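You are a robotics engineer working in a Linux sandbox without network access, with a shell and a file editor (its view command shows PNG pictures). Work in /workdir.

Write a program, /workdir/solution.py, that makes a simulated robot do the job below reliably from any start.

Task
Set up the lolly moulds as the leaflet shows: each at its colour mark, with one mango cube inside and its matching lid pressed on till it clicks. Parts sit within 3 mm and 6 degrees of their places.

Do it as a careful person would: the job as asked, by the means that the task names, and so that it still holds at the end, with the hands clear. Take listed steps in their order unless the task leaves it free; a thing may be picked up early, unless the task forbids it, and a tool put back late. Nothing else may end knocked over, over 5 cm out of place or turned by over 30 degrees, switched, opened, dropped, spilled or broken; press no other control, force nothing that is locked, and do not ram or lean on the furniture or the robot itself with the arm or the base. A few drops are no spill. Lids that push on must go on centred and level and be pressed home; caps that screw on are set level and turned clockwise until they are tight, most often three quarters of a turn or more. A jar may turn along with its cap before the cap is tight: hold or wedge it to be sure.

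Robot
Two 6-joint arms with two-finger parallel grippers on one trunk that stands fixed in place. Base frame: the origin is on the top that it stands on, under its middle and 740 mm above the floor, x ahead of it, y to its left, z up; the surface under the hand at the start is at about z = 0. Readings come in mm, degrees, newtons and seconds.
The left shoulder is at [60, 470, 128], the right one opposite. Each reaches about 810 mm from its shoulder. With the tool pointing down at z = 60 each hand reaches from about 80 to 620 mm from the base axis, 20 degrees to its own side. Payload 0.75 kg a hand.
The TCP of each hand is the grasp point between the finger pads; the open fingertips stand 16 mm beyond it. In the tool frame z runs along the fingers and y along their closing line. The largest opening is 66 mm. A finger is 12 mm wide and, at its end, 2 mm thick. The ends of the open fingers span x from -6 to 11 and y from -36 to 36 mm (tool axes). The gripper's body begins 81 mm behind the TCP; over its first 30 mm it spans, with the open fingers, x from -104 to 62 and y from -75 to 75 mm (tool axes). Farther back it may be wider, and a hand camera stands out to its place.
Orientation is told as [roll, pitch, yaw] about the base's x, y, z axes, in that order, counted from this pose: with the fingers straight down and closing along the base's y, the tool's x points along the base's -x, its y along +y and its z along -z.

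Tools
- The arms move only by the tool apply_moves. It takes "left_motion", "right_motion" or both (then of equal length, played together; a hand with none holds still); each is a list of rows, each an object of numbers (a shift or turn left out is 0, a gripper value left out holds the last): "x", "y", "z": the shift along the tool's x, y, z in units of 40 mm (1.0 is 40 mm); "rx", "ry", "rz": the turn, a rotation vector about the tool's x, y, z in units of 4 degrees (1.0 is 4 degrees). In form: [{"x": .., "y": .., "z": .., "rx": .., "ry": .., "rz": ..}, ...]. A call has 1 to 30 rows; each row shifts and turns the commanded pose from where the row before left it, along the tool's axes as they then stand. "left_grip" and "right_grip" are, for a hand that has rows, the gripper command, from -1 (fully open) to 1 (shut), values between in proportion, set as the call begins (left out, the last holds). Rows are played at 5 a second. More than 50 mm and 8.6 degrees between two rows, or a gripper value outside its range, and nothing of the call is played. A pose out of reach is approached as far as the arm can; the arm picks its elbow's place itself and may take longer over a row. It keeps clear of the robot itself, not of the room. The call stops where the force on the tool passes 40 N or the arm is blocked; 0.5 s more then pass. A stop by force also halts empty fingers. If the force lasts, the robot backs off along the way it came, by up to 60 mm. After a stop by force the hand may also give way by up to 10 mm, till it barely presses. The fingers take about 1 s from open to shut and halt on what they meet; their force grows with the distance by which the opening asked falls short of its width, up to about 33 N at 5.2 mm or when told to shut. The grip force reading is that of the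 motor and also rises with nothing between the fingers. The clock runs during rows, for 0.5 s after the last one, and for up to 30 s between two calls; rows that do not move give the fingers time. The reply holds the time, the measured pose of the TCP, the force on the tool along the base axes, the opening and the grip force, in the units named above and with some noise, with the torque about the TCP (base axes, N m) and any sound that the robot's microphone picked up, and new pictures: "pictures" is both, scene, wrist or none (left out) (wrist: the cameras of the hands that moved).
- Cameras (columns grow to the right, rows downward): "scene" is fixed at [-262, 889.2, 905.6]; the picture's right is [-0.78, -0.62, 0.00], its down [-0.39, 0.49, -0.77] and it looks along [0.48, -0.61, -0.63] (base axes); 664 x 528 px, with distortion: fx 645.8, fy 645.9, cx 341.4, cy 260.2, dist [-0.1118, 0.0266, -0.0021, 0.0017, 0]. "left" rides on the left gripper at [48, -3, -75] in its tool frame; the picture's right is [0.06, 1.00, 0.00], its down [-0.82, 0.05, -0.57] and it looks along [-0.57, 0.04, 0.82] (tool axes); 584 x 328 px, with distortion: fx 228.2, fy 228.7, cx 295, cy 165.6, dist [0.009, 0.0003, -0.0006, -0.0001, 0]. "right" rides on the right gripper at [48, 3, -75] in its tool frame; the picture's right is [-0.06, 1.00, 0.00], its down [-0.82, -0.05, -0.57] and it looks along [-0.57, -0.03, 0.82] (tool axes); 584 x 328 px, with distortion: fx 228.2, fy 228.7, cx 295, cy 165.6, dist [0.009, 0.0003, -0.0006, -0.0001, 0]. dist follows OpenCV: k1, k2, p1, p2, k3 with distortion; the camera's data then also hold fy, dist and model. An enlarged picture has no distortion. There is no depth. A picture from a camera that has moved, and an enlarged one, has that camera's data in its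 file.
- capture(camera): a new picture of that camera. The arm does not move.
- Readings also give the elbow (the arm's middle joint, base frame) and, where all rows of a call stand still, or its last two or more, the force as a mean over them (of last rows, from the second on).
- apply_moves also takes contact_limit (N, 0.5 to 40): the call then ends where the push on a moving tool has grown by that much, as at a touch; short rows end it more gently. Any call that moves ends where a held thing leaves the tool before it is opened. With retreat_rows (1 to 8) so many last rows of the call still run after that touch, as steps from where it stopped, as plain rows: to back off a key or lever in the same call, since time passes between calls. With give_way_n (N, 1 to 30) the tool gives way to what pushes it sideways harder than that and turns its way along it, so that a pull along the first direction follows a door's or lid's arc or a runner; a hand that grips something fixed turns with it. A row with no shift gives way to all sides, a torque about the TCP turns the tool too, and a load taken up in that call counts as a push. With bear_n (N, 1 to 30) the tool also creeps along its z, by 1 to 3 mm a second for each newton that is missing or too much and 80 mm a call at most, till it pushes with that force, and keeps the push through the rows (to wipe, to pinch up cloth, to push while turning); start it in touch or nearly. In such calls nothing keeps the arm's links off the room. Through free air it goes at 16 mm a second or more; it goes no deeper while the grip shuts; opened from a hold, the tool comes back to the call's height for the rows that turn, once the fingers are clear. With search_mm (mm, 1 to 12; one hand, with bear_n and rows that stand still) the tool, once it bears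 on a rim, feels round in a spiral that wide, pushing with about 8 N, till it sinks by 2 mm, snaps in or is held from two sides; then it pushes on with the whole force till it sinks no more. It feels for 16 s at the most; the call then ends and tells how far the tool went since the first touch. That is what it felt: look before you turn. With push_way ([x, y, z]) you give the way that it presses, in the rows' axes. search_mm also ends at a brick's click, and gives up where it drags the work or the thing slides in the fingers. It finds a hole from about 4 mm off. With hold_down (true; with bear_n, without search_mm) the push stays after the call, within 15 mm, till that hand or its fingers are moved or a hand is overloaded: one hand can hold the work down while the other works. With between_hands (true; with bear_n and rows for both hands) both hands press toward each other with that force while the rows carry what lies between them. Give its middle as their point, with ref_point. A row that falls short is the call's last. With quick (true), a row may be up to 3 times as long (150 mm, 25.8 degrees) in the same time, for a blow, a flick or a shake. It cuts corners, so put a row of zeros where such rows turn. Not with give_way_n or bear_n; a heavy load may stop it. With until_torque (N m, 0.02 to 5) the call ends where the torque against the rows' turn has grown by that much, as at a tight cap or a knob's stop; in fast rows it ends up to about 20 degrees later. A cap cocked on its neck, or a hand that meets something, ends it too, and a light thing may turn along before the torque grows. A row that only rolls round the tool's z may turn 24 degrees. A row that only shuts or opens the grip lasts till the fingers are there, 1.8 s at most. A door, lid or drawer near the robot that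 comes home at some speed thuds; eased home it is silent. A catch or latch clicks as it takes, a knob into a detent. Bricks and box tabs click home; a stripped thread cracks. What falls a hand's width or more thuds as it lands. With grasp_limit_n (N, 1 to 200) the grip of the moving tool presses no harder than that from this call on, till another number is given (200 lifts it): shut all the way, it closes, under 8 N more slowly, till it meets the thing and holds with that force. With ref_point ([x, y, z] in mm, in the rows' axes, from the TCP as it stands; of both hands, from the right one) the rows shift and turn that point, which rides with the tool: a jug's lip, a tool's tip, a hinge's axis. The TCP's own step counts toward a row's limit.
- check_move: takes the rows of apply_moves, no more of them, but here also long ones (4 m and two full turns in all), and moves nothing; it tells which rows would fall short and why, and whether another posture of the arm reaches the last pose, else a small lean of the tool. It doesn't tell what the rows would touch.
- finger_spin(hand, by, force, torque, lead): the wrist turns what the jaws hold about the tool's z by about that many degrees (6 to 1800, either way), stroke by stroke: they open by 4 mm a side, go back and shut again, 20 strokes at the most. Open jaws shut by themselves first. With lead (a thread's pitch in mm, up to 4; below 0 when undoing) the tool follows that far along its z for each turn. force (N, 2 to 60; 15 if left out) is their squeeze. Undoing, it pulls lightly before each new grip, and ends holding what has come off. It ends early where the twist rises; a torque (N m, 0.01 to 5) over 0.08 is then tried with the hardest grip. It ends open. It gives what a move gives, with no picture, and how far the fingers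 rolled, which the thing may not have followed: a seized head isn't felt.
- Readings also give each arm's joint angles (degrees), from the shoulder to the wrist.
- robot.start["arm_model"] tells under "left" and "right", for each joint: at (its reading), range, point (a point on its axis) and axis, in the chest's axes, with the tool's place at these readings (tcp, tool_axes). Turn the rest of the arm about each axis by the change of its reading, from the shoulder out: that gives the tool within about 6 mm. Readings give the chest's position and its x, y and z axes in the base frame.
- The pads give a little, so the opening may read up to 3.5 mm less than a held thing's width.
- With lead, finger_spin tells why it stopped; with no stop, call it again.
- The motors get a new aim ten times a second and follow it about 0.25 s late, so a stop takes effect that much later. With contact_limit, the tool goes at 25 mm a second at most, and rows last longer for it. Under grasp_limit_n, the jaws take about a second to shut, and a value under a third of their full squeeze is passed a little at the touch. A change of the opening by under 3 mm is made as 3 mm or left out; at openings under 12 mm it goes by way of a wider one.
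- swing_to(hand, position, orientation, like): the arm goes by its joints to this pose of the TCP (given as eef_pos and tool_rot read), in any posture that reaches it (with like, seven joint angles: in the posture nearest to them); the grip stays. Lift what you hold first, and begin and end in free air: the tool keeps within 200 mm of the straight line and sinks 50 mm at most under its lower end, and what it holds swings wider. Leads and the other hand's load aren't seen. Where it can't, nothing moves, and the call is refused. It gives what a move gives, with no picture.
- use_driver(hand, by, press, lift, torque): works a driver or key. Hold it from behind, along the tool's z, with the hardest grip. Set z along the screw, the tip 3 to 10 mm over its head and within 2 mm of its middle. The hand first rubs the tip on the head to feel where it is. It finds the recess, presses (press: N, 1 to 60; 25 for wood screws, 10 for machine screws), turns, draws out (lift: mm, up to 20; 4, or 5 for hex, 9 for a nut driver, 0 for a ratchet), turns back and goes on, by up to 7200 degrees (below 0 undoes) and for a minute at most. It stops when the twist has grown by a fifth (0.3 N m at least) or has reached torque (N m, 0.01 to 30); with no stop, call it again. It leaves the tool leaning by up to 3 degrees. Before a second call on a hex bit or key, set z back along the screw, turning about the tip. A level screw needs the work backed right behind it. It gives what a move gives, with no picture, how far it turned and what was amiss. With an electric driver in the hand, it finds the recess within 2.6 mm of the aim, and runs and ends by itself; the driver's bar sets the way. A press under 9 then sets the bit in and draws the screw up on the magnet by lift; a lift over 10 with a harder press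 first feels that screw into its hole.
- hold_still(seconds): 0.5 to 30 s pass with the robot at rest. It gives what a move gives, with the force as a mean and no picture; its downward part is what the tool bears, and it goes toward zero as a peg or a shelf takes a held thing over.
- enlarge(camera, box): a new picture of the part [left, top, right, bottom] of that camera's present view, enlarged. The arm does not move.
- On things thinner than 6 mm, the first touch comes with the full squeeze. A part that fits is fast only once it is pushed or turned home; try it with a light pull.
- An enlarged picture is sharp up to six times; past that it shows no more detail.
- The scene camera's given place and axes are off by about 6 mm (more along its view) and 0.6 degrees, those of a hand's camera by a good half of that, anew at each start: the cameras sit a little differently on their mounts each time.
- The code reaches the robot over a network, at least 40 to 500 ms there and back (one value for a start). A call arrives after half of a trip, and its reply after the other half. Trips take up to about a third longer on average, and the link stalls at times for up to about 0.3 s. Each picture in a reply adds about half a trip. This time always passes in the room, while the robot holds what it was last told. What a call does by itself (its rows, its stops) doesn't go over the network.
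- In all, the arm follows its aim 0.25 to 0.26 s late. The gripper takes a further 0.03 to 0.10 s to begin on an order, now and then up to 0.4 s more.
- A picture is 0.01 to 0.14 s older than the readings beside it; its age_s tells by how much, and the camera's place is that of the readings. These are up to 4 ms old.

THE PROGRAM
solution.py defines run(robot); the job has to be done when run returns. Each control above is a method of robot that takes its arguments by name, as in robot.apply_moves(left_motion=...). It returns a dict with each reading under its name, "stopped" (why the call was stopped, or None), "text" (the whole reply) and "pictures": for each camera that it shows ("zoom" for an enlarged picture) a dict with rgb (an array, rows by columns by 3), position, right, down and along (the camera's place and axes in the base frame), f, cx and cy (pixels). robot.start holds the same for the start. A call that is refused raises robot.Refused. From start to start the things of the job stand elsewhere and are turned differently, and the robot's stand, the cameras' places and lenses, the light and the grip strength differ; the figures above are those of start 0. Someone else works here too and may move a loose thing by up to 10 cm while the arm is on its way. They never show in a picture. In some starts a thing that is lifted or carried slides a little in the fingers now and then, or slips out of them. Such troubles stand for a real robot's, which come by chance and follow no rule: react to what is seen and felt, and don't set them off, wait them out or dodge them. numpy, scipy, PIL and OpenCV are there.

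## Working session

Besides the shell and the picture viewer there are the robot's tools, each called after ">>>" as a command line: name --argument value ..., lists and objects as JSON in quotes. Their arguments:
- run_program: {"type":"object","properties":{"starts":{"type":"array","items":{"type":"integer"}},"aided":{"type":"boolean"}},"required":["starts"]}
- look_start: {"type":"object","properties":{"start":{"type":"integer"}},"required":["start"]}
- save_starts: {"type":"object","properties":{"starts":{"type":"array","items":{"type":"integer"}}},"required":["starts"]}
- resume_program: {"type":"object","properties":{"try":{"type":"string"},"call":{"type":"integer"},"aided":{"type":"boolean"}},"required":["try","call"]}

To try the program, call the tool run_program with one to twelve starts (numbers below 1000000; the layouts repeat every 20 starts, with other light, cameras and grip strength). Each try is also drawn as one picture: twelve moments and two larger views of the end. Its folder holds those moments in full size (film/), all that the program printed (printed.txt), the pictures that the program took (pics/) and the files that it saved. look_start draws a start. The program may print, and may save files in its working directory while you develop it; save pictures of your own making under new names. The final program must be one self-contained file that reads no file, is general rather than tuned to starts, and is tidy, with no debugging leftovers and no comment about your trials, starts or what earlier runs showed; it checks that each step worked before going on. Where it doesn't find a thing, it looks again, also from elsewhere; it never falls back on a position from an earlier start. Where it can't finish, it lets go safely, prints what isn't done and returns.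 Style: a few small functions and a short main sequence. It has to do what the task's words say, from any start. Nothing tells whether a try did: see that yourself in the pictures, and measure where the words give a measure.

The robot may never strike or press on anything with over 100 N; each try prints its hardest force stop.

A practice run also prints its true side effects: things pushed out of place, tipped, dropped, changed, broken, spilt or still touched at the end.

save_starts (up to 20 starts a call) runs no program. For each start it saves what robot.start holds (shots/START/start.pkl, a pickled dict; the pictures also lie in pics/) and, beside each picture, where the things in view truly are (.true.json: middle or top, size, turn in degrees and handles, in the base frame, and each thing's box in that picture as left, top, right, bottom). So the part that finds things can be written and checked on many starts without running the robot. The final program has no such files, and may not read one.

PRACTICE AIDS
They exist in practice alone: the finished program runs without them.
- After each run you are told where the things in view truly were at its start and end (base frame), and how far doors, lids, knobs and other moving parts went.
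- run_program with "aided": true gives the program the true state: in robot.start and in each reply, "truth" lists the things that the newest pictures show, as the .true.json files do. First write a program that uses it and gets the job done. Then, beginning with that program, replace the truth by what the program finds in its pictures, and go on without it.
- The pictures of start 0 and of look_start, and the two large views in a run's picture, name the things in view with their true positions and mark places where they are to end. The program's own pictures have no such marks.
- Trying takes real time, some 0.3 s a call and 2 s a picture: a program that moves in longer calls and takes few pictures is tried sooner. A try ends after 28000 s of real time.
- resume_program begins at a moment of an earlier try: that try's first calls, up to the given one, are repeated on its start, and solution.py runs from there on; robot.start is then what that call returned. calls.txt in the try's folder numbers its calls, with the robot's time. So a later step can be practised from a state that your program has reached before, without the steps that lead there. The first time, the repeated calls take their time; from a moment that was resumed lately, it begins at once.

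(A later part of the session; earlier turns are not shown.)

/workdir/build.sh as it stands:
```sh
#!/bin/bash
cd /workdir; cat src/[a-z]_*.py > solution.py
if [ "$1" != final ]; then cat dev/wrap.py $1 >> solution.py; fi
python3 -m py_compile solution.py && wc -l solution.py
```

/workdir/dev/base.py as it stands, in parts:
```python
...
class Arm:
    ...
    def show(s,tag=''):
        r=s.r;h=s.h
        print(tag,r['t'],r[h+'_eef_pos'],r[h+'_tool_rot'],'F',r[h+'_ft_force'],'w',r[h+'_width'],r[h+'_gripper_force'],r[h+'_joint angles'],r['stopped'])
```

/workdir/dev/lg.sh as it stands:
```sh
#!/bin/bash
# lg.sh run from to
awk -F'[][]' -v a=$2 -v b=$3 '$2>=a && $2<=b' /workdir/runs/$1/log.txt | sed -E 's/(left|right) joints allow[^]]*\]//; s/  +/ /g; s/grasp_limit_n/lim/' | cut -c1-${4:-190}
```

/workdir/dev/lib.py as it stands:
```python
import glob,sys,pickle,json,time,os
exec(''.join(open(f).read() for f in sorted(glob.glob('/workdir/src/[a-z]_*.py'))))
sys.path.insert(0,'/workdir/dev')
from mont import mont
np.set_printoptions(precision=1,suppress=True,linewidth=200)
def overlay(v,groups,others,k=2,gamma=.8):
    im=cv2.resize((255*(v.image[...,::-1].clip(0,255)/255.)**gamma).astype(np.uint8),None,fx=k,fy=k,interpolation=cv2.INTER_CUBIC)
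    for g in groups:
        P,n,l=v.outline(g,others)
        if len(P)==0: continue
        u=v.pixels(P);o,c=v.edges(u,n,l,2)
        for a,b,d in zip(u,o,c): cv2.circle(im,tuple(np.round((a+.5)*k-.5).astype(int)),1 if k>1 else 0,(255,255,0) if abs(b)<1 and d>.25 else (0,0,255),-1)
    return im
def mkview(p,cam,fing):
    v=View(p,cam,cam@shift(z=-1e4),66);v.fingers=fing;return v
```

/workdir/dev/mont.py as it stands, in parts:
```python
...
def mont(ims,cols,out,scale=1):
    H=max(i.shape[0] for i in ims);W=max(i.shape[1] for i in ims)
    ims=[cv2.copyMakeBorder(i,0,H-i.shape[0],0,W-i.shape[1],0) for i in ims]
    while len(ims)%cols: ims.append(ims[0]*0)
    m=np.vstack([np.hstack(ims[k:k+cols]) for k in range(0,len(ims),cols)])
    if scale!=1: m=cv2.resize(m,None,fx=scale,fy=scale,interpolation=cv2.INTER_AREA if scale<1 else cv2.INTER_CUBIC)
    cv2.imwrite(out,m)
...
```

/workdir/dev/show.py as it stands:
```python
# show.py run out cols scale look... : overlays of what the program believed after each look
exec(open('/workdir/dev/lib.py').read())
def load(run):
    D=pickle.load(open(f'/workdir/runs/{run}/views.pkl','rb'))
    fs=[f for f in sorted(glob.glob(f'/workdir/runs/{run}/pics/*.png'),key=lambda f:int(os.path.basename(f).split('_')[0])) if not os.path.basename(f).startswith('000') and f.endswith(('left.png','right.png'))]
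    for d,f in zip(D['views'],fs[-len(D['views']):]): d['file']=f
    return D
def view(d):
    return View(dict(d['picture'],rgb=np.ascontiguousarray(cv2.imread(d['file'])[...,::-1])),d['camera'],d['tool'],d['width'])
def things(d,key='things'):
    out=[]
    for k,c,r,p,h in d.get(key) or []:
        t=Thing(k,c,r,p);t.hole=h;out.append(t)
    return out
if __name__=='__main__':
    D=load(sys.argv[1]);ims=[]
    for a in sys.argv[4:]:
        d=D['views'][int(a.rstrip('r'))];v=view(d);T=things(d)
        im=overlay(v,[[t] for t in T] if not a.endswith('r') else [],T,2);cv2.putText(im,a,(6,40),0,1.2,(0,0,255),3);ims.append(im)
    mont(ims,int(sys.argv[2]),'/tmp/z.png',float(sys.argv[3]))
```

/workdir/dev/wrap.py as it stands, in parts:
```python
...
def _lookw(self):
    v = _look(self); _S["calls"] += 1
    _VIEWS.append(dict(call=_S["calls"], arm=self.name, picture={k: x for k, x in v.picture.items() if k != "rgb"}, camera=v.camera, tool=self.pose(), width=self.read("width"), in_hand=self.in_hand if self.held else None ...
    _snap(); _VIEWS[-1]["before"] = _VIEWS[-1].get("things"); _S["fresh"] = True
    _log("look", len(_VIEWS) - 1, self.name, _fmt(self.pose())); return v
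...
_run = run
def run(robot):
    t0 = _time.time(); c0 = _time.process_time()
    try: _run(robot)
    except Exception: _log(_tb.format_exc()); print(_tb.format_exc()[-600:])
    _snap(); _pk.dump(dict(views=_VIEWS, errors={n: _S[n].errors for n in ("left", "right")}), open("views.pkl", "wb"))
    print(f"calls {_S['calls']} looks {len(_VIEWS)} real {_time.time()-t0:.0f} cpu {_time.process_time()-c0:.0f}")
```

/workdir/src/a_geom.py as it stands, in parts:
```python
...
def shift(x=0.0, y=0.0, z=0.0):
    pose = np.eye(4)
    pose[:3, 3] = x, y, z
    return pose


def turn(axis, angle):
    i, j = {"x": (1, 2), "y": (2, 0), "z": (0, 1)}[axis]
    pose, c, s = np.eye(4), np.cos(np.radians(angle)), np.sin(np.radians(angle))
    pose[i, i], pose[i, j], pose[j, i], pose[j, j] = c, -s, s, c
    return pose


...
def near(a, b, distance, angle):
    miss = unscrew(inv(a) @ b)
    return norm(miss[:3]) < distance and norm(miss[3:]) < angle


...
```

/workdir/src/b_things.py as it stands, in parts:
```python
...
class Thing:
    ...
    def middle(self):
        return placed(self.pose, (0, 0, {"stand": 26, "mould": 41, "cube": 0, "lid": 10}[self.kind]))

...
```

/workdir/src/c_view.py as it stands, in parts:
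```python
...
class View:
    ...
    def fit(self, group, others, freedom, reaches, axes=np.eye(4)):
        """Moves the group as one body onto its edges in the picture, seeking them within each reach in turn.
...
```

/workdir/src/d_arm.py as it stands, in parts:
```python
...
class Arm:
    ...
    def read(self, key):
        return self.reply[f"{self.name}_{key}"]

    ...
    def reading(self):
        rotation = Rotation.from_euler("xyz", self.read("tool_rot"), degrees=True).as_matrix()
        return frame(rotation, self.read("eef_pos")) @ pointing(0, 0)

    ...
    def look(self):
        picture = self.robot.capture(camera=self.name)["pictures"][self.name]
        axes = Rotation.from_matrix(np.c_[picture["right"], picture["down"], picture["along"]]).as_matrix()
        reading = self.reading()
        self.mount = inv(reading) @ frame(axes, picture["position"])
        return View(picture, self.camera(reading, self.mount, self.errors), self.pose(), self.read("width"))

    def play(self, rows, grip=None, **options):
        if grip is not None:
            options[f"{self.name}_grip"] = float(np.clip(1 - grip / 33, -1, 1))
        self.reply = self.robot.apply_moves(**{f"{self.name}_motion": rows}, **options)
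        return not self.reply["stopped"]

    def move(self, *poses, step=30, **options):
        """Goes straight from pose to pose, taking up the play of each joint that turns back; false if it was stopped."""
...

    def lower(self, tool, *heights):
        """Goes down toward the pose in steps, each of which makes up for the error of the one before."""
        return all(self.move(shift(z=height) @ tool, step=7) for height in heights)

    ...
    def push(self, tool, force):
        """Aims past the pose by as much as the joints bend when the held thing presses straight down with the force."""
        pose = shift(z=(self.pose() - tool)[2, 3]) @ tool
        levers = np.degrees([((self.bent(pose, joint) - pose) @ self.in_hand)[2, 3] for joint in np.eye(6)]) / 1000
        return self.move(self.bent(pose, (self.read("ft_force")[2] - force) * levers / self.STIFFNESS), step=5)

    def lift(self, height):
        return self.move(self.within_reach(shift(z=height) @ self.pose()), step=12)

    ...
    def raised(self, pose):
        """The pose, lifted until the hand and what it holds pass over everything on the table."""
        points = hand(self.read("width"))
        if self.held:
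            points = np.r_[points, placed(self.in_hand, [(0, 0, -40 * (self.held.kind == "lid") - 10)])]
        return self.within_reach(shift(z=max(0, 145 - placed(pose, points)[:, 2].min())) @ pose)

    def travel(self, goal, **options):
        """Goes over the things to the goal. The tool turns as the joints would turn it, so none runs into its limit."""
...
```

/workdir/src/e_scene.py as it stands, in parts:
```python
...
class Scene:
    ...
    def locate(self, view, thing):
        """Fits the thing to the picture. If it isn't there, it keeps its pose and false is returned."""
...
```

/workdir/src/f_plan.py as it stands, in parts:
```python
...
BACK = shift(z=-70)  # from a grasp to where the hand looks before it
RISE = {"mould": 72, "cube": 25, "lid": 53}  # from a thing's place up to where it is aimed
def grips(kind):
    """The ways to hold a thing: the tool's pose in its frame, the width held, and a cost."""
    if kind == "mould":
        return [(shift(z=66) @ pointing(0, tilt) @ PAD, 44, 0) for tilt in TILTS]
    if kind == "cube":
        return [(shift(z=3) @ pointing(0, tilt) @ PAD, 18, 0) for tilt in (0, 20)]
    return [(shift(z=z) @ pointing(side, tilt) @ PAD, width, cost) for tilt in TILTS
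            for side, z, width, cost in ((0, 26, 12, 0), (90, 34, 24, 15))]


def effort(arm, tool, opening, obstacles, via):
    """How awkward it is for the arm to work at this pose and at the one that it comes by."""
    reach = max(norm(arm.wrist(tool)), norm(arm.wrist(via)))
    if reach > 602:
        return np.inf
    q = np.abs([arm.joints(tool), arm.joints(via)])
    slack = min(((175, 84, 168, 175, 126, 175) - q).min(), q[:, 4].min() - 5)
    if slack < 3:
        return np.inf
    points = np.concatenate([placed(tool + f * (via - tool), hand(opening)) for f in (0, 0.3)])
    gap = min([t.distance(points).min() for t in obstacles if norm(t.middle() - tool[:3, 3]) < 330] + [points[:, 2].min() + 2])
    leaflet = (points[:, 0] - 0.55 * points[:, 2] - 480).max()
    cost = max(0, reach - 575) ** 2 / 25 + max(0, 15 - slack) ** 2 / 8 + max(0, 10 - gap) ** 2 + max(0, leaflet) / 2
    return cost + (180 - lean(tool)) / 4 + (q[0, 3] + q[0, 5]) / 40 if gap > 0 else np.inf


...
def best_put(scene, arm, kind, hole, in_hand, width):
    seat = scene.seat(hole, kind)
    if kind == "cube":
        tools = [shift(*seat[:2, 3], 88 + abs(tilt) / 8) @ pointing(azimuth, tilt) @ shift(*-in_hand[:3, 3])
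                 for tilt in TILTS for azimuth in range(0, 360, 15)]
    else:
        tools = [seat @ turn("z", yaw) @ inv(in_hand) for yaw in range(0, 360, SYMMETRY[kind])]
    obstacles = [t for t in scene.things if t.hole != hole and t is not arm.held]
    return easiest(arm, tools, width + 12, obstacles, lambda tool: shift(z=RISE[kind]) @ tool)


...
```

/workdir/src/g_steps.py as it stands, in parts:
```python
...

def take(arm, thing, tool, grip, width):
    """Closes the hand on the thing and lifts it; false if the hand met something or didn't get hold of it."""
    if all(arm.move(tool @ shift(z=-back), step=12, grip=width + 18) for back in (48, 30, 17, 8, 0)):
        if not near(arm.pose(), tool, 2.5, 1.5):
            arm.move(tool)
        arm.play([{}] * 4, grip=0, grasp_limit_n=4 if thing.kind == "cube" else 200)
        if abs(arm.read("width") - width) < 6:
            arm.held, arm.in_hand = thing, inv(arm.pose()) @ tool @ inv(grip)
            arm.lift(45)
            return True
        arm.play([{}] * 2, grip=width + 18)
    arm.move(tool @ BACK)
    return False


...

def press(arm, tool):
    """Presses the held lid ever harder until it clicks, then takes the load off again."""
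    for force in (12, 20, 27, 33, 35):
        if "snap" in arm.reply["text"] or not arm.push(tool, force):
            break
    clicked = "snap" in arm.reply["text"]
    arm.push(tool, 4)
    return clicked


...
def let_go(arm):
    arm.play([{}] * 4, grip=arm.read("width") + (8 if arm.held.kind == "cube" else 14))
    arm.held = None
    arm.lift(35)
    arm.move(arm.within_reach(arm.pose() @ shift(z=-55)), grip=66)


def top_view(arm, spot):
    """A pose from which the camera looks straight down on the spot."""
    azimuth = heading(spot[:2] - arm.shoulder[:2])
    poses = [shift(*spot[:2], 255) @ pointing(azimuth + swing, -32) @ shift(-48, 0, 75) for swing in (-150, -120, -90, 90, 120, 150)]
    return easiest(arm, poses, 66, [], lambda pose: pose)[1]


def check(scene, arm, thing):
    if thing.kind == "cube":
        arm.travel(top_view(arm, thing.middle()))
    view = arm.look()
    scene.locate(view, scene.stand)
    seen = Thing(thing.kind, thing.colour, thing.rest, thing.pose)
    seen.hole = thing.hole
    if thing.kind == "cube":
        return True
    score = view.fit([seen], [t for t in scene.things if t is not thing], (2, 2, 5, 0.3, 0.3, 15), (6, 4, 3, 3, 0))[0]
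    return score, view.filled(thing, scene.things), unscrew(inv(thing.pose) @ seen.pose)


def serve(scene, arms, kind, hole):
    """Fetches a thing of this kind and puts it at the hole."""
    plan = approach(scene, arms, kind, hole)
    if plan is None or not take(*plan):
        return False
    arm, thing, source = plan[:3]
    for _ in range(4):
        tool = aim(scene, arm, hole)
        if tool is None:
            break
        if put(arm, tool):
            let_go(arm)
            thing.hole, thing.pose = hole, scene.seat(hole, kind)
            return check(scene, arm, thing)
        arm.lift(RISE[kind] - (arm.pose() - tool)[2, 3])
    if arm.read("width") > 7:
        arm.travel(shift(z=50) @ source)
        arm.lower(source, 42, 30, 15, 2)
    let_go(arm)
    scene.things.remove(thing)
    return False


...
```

```bash
cd /workdir && dev/lg.sh 012_start8 425 505 150 | grep -vE "^\[[0-9]+\] [lr] n[0-9]+ <" | cut -c1-150 | head -60
```

```text
[426] look 94 right <[409.8 83. 171.3] az63 t52>
[426] held True moved in tool axes [-0.8 0.2 -0.1] [-0.1 0.1 0.3]
[426] stand False [0. 0. 0.] 0.0
[426] aim (right (70 -35 purple)) -> None
[435] let_go (right) -> None
[435] serve (lid (70 -35 purple)) -> False
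[435] best_take (lid (70 -35 purple)) -> (right plid@[ 404. -275. 57.] <[ 403.6 -273.8 81.7] az-78 t34> <[-1.2 0. 34.9] az-0 t34> 12)
[437] look 95 right <[ 398.2 -235.2 140.6] az-77 t34>
[437] update -plid@[ 404. -275. 57.] +plid@[ 309. -292. 57.] +plid@[ 402. -276. 56.]
[437] best_take (lid (70 -35 purple)) -> (right plid@[ 402. -276. 56.] <[ 402.3 -274.7 81.1] az-81 t34> <[-1.2 0. 34.9] az-0 t34> 12)
[437] approach (lid (70 -35 purple)) -> (right plid@[ 402. -276. 56.] <[ 402.3 -274.7 81.1] az-81 t34> <[-1.2 0. 34.9] az-0 t34> 12)
[444] take (right plid@[ 402. -276. 56.] <[ 402.3 -274.7 81.1] az-81 t34> <[-1.2 0. 34.9] az-0 t34> 12) -> True
[447] look 96 right <[409.8 87.1 172.9] az65 t34>
[447] held True moved in tool axes [1.8 1.2 6.3] [-0.1 -0.1 0.3]
[447] stand True [ 0.2 1.5 -1.5] 0.57
[447] aim (right (70 -35 purple)) -> <[409.9 86.6 121.9] az65 t34>
[448] r n1 d[ 0.7 -1.5 29.8] r[-0.8 0.5 -0.4] F[13.3 18.7 3.4] w10.9/30.8 stops so far: 2, the hardest at 47 N
[449] r n1 d[ 0.7 1. 23.1] r[0. 0.1 0.2] F[13.6 21.2 2.7] w10.9/30.9 stops so far: 2, the hardest at 47 N
[450] r n1 d[-0.3 -0.8 16.8] r[0. 0.1 0.1] F[13.1 21.1 1.6] w10.9/31.4 stops so far: 2, the hardest at 47 N
[451] r n3 d[ 0.5 1.3 11.9] r[ 0.5 -0.2 0.1] F[3.7 7.9 3.5] w10.9/30.7 stops so far: 2, the hardest at 47 N
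[452] r n1 d[ 0.2 0.4 10.6] r[ 0.3 -0. 0.1] F[-5.7 -7.5 -1.5] w10.9/30.7 stops so far: 2, the hardest at 47 N
[453] r n1 d[ 0.4 0.7 10.5] r[ 0.4 -0. 0.2] F[1.8 1.9 3.7] w10.9/31.1 stops so far: 2, the hardest at 47 N
[454] r n2 d[2. 0.9 4.2] r[ 0.4 -0.7 -0.4] F[-0.8 -0.9 5.5] w10.9/30.5 stops so far: 2, the hardest at 47 N
[455] r n4 d[ 1.2 -0.9 3.9] r[-0.1 -0.4 -0.2] F[-0.4 -0.3 8.5] w10.9/30.8 stops so far: 2, the hardest at 47 N
[456] r n6 d[-0.1 -1.4 3.5] r[-0.1 0.1 0.6] F[-3. -4.2 18.9] w10.9/31.1 stops so far: 2, the hardest at 47 N
[457] r n4 d[-0.9 -0.9 3.4] r[-0.3 -0.1 0.5] F[10.3 14.4 33.1] w10.9/30.7 stops so far: 2, the hardest at 47 N
[458] r n2 d[-1. -1. 3.5] r[-0.2 0.1 -0.1] F[-2.2 -4.3 24.2] w10.9/31.1 stops so far: 2, the hardest at 47 N
[459] r n6 d[-0.7 -1.5 1.3] r[-0.3 0.2 -0.2] F[2.2 2.7 1.7] w10.9/30.8 STOP stopped in row 6 (right hand): the force on the tool passed its limit at 4
[460] r n2 d[-0.7 -1.3 1.1] r[-0.3 0.1 0. ] F[ -9.7 -15.1 -2.7] w10.9/30.6 stops so far: 3, the hardest at 47 N
[460] press (right <[409.9 86.6 121.9] az65 t34>) -> False
[460] put (right <[409.9 86.6 121.9] az65 t34>) -> False
[463] look 97 right <[409.4 86.5 175.1] az65 t34>
[463] held True moved in tool axes [-3.7 -0.5 -3.6] [ 0.1 0.3 -0.5]
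[463] stand False [0. 0. 0.] 0.0
[465] look 98 right <[408.8 85.5 161.1] az65 t33>
[465] held True moved in tool axes [-0. -0.1 -1. ] [ 0.1 0.1 -0.1]
[465] stand False [0. 0. 0.] 0.0
[467] look 99 right <[409.2 85.8 166.6] az64 t34>
[467] held True moved in tool axes [-0.7 0.6 -0.1] [ 0. 0.2 -0.1]
[467] stand True [0.6 1.2 0.4] 0.24
[467] aim (right (70 -35 purple)) -> <[410. 86.7 115.8] az64 t34>
[468] r n2 d[-0.4 -0.1 40.2] r[ 0.3 0.1 -0.5] F[14.8 22. 2.5] w10.9/31.1 stops so far: 3, the hardest at 47 N
[469] r n4 d[ 2.1 0.6 29.5] r[ 0.6 -0.2 0. ] F[3.6 7.6 4. ] w10.9/31.0 stops so far: 3, the hardest at 47 N
[470] r n2 d[ 0.6 1.2 23.6] r[ 0.5 -0.5 0.3] F[2.4 3.2 4.1] w10.9/30.8 stops so far: 3, the hardest at 47 N
[471] r n2 d[-1. -0.5 9.3] r[-0.1 0. 0.2] F[-3.4 -5.9 2.3] w10.9/31.6 stops so far: 3, the hardest at 47 N
[472] r n1 d[-1.1 -0.6 8. ] r[-0.1 0.1 0.2] F[-2.7 -5.7 0.6] w10.9/30.3 stops so far: 3, the hardest at 47 N
[473] r n1 d[ 0.5 -0. 8.6] r[ 0. -0.4 0.1] F[ 0.7 -0.7 3.3] w10.9/31.2 stops so far: 3, the hardest at 47 N
[474] r n1 d[-0. -0.7 6.3] r[-0.2 -0.2 0.2] F[ -8.5 -14.3 -1.6] w10.9/31.3 stops so far: 3, the hardest at 47 N
[475] r n1 d[-0.1 1. 1.1] r[ 0.2 -0.2 -0.3] F[1.7 1.8 4.1] w10.9/31.6 stops so far: 3, the hardest at 47 N
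[476] r n4 d[ -4.6 0.3 -10.9] r[-0.7 0.7 0.3] F[-1.4 -0.8 2.7] w10.9/30.8 stops so far: 3, the hardest at 47 N
[477] r n8 d[ -6.6 -5.8 -30. ] r[-2.5 1.8 0.2] F[ 1.5 5.9 15.7] w10.9/31.3 stops so far: 3, the hardest at 47 N
[478] r n5 d[ -3.9 -1.2 -32.4] r[-1. 0.5 0.4] F[ 3.2 6.5 29.9] w10.9/31.1 stops so far: 3, the hardest at 47 N
[479] r n2 d[ -2.5 0.9 -34.1] r[-0.2 0. 0.4] F[ 3.5 7.1 31.6] w10.9/30.5 stops so far: 3, the hardest at 47 N
[480] r n2 d[ -2.1 1.3 -35.4] r[ 0. -0. 0.3] F[ 3. 9.2 34.4] w10.9/31.4 stops so far: 3, the hardest at 47 N
[481] r n18 d[ 17.5 -2.2 -23. ] r[ 1.6 -1.3 -1.4] F[ 2.4 3.2 -1.1] w10.9/30.9 stops so far: 3, the hardest at 47 N
[481] press (right <[410. 86.7 115.8] az64 t34>) -> False
[481] put (right <[410. 86.7 115.8] az64 t34>) -> False
[484] look 100 right <[409.7 87.8 170. ] az64 t35>
[484] held True moved in tool axes [-0.4 0.3 -3.2] [0. 0.5 0. ]
[484] stand True [18.9 -6.7 0.2] 14.79
```

```bash
cd /workdir && grep -n "heard" runs/012_start16/log.txt | cut -c1-200; ls runs/012_start16/film; python3 - <<'EOF'
import sys;sys.argv=['x']
exec(open('/workdir/dev/show.py').read().split("if __name__")[0])
D=load('012_start16');ims=[cv2.imread(D['views'][i]['file']) for i in (24,30,36,37)]
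for f in sorted(glob.glob('runs/012_start16/film/*'))[3:7]: ims.append(cv2.imread(f)[100:428,40:624])
mont(ims,3,'/tmp/z.png',1.0)
ims=[]
for r in ('012_start3','012_start6','012_start5'):
    D=load(r)
    for d in D['views']:
        if d['camera'][2,2]<-0.99 and d['call']>100: ims.append(cv2.imread(d['file'])[80:290,170:420].copy())
mont(ims,6,'/tmp/y.png',1.25)
EOF
```

```text
00_0s.png
01_20s.png
02_49s.png
03_74s.png
04_102s.png
05_125s.png
06_171s.png
07_202s.png
08_241s.png
09_284s.png
10_359s.png
11_415s.png
```

View /tmp/z.png

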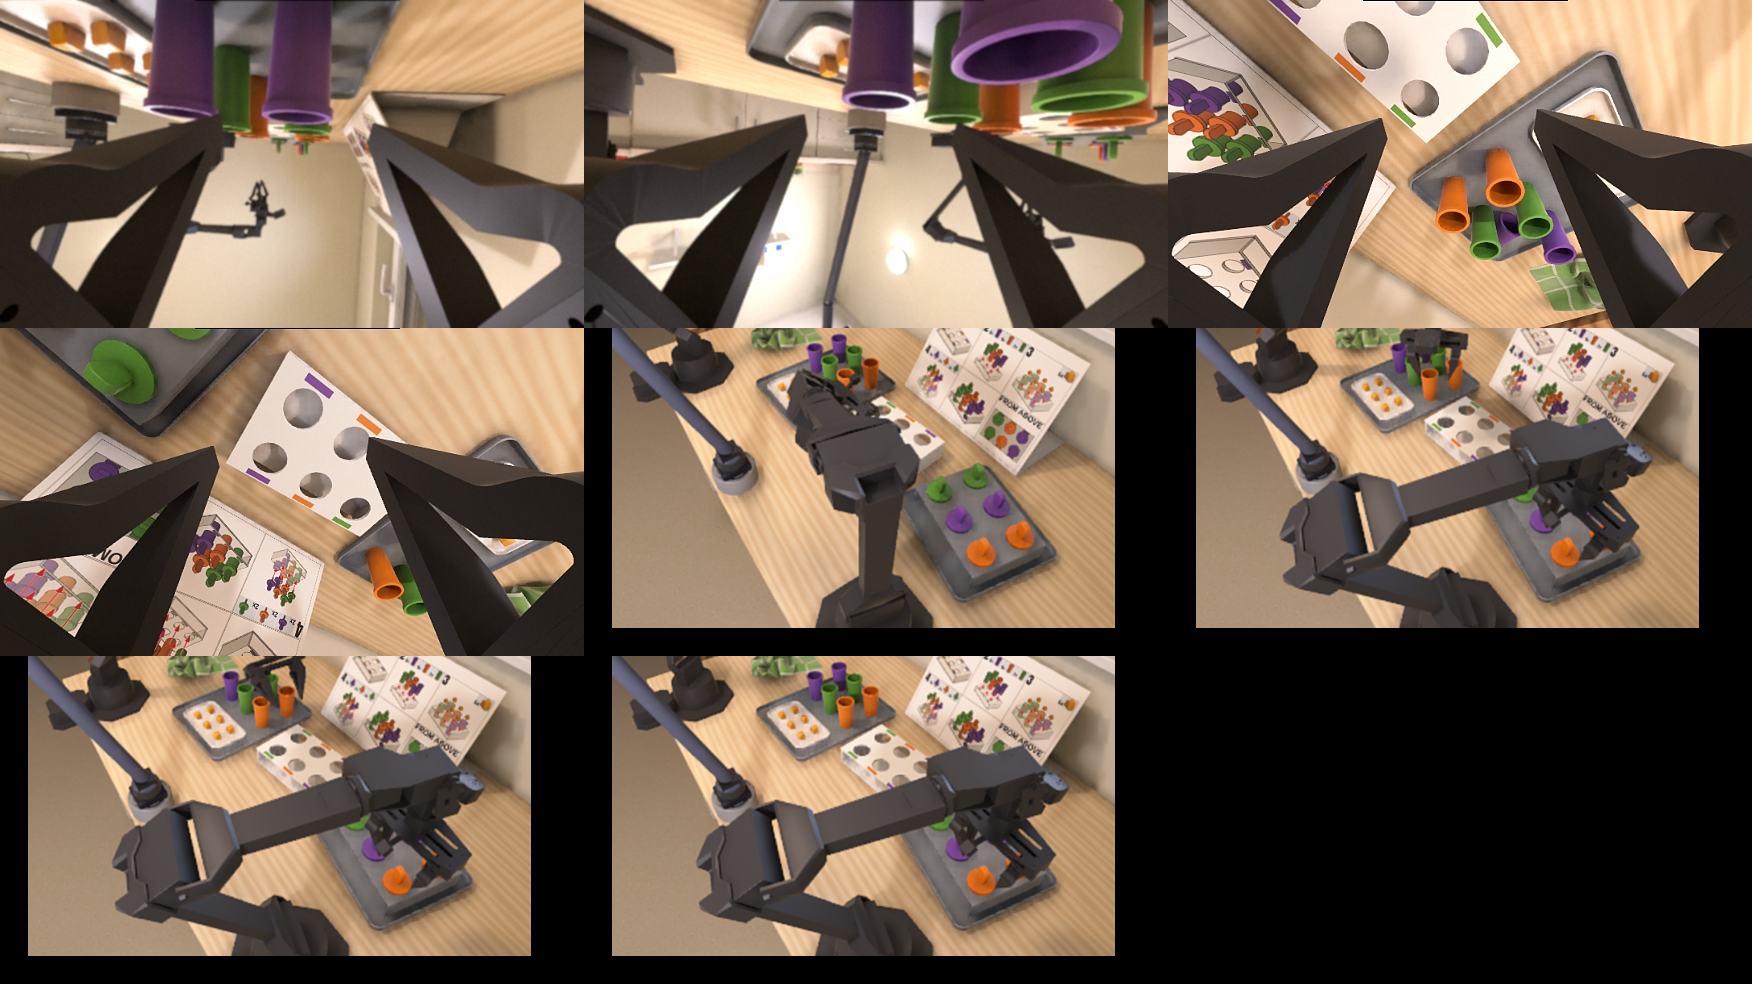

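View /tmp/y.png

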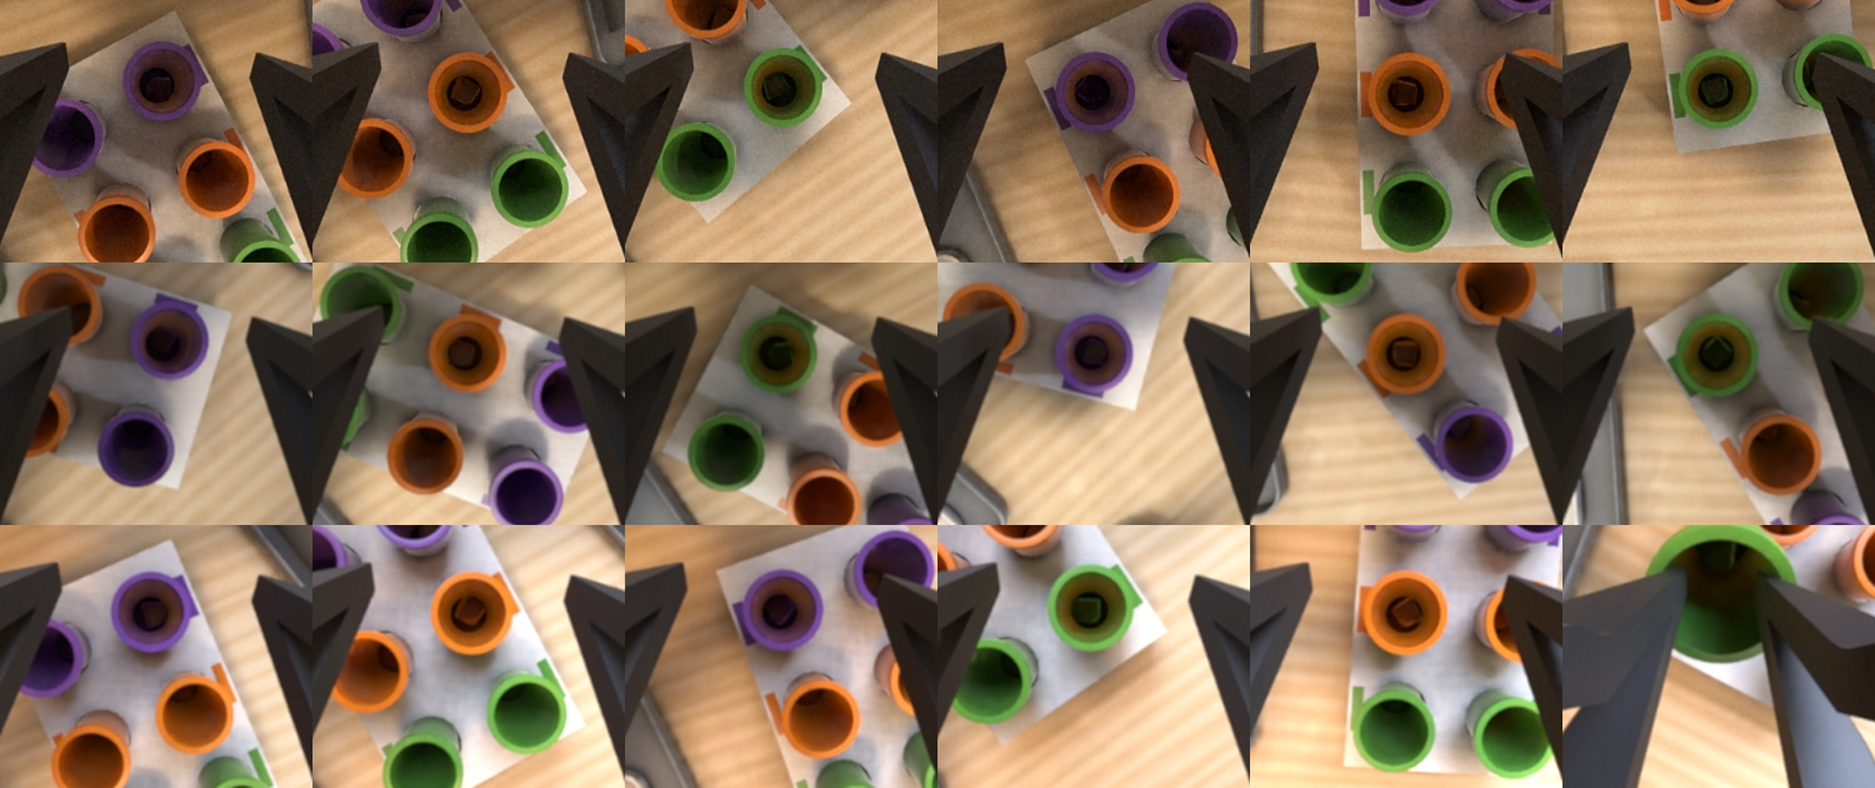

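```bash
cd /workdir && head -c 700 shots/3/pics/000_scene.true.json; python3 - <<'EOF'
def sub(f,a,b):
    s=open(f).read();assert a in s,(f,a);open(f,'w').write(s.replace(a,b))
f='src/f_plan.py'
sub(f,'[(shift(z=3) @ pointing','[(shift(z=4) @ pointing')
sub(f,'88 + abs(tilt) / 8','94 + abs(tilt) / 12')
sub(f,'for f in (0, 0.3)','for f in (0, 0.25, 0.5)')
f='src/g_steps.py'
s=open(f).read();a=s.index('def take(');b=s.index('def press(')
s=s[:a]+'''def take(scene, arm, thing, tool, grip, width):
    """Closes the hand on the thing and lifts it; false if the thing has gone, or the hand met it or lost it."""
    before = thing.middle()
    if arm.advance(tool, (52, 38), width + 18) and scene.locate(arm.look(), thing) and norm(thing.middle() - before) < 10:
        tool = shift(*(thing.middle() - before)) @ tool
        if arm.advance(tool, (24, 14, 6, 0), width + 18):
            arm.play([{}] * 4, grip=0, grasp_limit_n=4 if thing.kind == "cube" else 200)
            if abs(arm.read("width") - width) < 6:
                arm.held, arm.in_hand = thing, inv(arm.pose()) @ tool @ inv(grip)
                arm.lift(45)
                measure_held(scene, arm, arm.look())
                return True
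            arm.play([{}] * 2, grip=width + 18)
    arm.move(tool @ BACK)
    return False


def measure_held(scene, arm, view):
    """Finds how the thing sits in the fingers. It may have slid or swung about the line on which they close."""
    thing, tool, fits = arm.held, arm.pose(), []
    for freedom, reaches in (((3, 2, 3, 0.4, 0.4, 1), (6, 4, 3, 3, 0)), ((10, 2, 10, 1, 10, 3), (16, 10, 6, 4, 3, 0))):
        thing.pose = tool @ arm.in_hand
        fits.append((view.fit([thing], scene.things, freedom, reaches, tool)[0] - 0.15 * len(fits), thing.pose))
    score, pose = max(fits, key=lambda fit: fit[0])
    if score > 0.5:
        arm.in_hand = inv(tool) @ pose
    thing.pose = tool @ arm.in_hand
    return score > 0.5


def lookout(arm, pose):
    """The pose itself or, where its camera would look past the stand, one with the wrist pitched down."""
    tilt = -np.degrees(np.arcsin(pose[2, 0]))
    return pose if tilt < 28 else arm.raised(pose @ shift(z=-arm.links[2]) @ turn("y", tilt - 15) @ shift(z=arm.links[2]))


def aim(scene, arm, hole):
    """Brings the held thing over its place, until a look from there confirms the aim. Returns the tool's goal."""
    kind, seen = arm.held.kind, False
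    for _ in range(5):
        if arm.read("width") < 7:
            return None
        cost, tool = best_put(scene, arm, kind, hole, arm.in_hand, arm.read("width"))
        over = shift(z=RISE[kind]) @ tool
        if seen and near(arm.pose(), lookout(arm, over), 25, 20):
            return tool if arm.travel(over) else None
        seen = False
        if arm.travel(lookout(arm, over)):
            view = arm.look()
            arm.held.pose = arm.pose() @ arm.in_hand
            seen = scene.locate(view, scene.stand)
            measure_held(scene, arm, view)


'''+s[b:]
s=s.replace('''        if "snap" in arm.reply["text"] or not arm.push(tool, force):''','''        if "snap" in arm.reply["text"] or (arm.pose() - tool)[2, 3] < -7 or not arm.push(tool, force):''')
s=s.replace('''    if thing.kind == "cube":
        arm.travel(top_view(arm, thing.middle()))
''','''    arm.travel(top_view(arm, thing.middle()))
''')
s=s.replace('(8 if arm.held.kind == "cube" else 14)','(7 if arm.held.kind == "cube" else 14)')
s=s.replace('not take(*plan)','not take(scene, *plan)')
s=s.replace('''    arm, thing, source = plan[:3]
''','''    arm, thing, source, grip = plan[:4]
''')
s=s.replace('''    scene.things.remove(thing)
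''','''    thing.pose = source @ inv(grip)
''')
open(f,'w').write(s)
sub('src/d_arm.py','''    def lower(self''','''    def advance(self, tool, distances, opening):
        """Goes toward the pose along its fingers in steps, each of which makes up for the error of the one before."""
        return all(self.move(tool @ shift(z=-distance), step=12, grip=opening) for distance in distances)

    def lower(self''')
f='dev/wrap.py'
sub(f,'in_hand=self.in_hand if self.held else None))','in_hand=self.in_hand if self.held else None, truth=_S.get("truth"), tag=_S.pop("tag", None), reading=self.reading()))')
sub(f,'''def run(robot):
    t0''','''class _Robot:
    def __init__(self, r): self._r = r
    def __getattr__(self, n): return getattr(self._r, n)
    def capture(self, **k):
        p = self._r.capture(**k); _S["truth"] = p.get("truth"); return p
def run(robot):
    robot = _Robot(robot)
    t0''')
EOF
cat > /tmp/x2.py <<'EOF'

_put2 = put
def put(arm, tool):
    kind = arm.held.kind; hole = _S["hole"]
    def shot(tag):
        _S["tag"] = (tag, kind, hole, tool); arm.held.pose = arm.pose() @ arm.in_hand; arm.look()
    if kind != "cube" and _S.get("last") != (kind, hole):
        _S["last"] = (kind, hole)
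        over = shift(z=RISE[kind]) @ tool; L = arm.links[2]; tilt = -np.degrees(np.arcsin(over[2, 0]))
        pitched = lambda t: over @ shift(z=-L) @ turn("y", tilt - t) @ shift(z=L)
        back = over[:3, 0] * (1, 1, 0); back /= norm(back)
        shot("over")
        for tag, pose in (("raised", arm.raised(over)), ("p10", arm.raised(pitched(min(tilt, 10)))), ("p-12", arm.raised(shift(*(-60 * back)) @ pitched(-12)))):
            if tag == "p10" and tilt < 15: continue
            arm.travel(pose); shot(tag)
        arm.travel(over)
        cen = arm.centre
        def centre(t): cen(t); shot("gate")
        arm.centre = centre
        try: return _put2(arm, tool)
        finally: del arm.centre
    return _put2(arm, tool)
_aim2 = aim
def aim(scene, arm, hole):
    _S["hole"] = hole; return _aim2(scene, arm, hole)
EOF
./build.sh /tmp/x2.py
```

```text
{"time_s": 0.0, "things": [{"name": "lolly stand", "centre": [337.0, -68.0, 26.0], "size": [224.0, 140.0, 52.0], "yaw": 3.0, "tilt": 0, "foot_top_z": [0.0, 52.0], "box": [317, 271, 490, 374]}, {"name": "lolly mould", "centre": [383.0, 230.0, 45.0], "size": [48.0, 48.0, 82.0], "yaw": -90.0, "tilt": 0, "foot_top_z": [4.0, 86.0], "box": [188, 316, 227, 388]}, {"name": "mango cube", "centre": [250.0, 285.0, 17.0], "size": [22.0, 19.0, 20.0], "yaw": -90.0, "tilt": 3, "foot_top_z": [7.0, 28.0], "box": [215, 422, 236, 446]}, {"name": "lolly mould", "centre": [468.0, 230.0, 45.0], "size": [48.0, 48.0, 82.0], "yaw": -90.0, "tilt": 0, "foot_top_z": [4.0, 86.0], "box": [160, 297, 196, 363]}, {"name": "944 solution.py
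```

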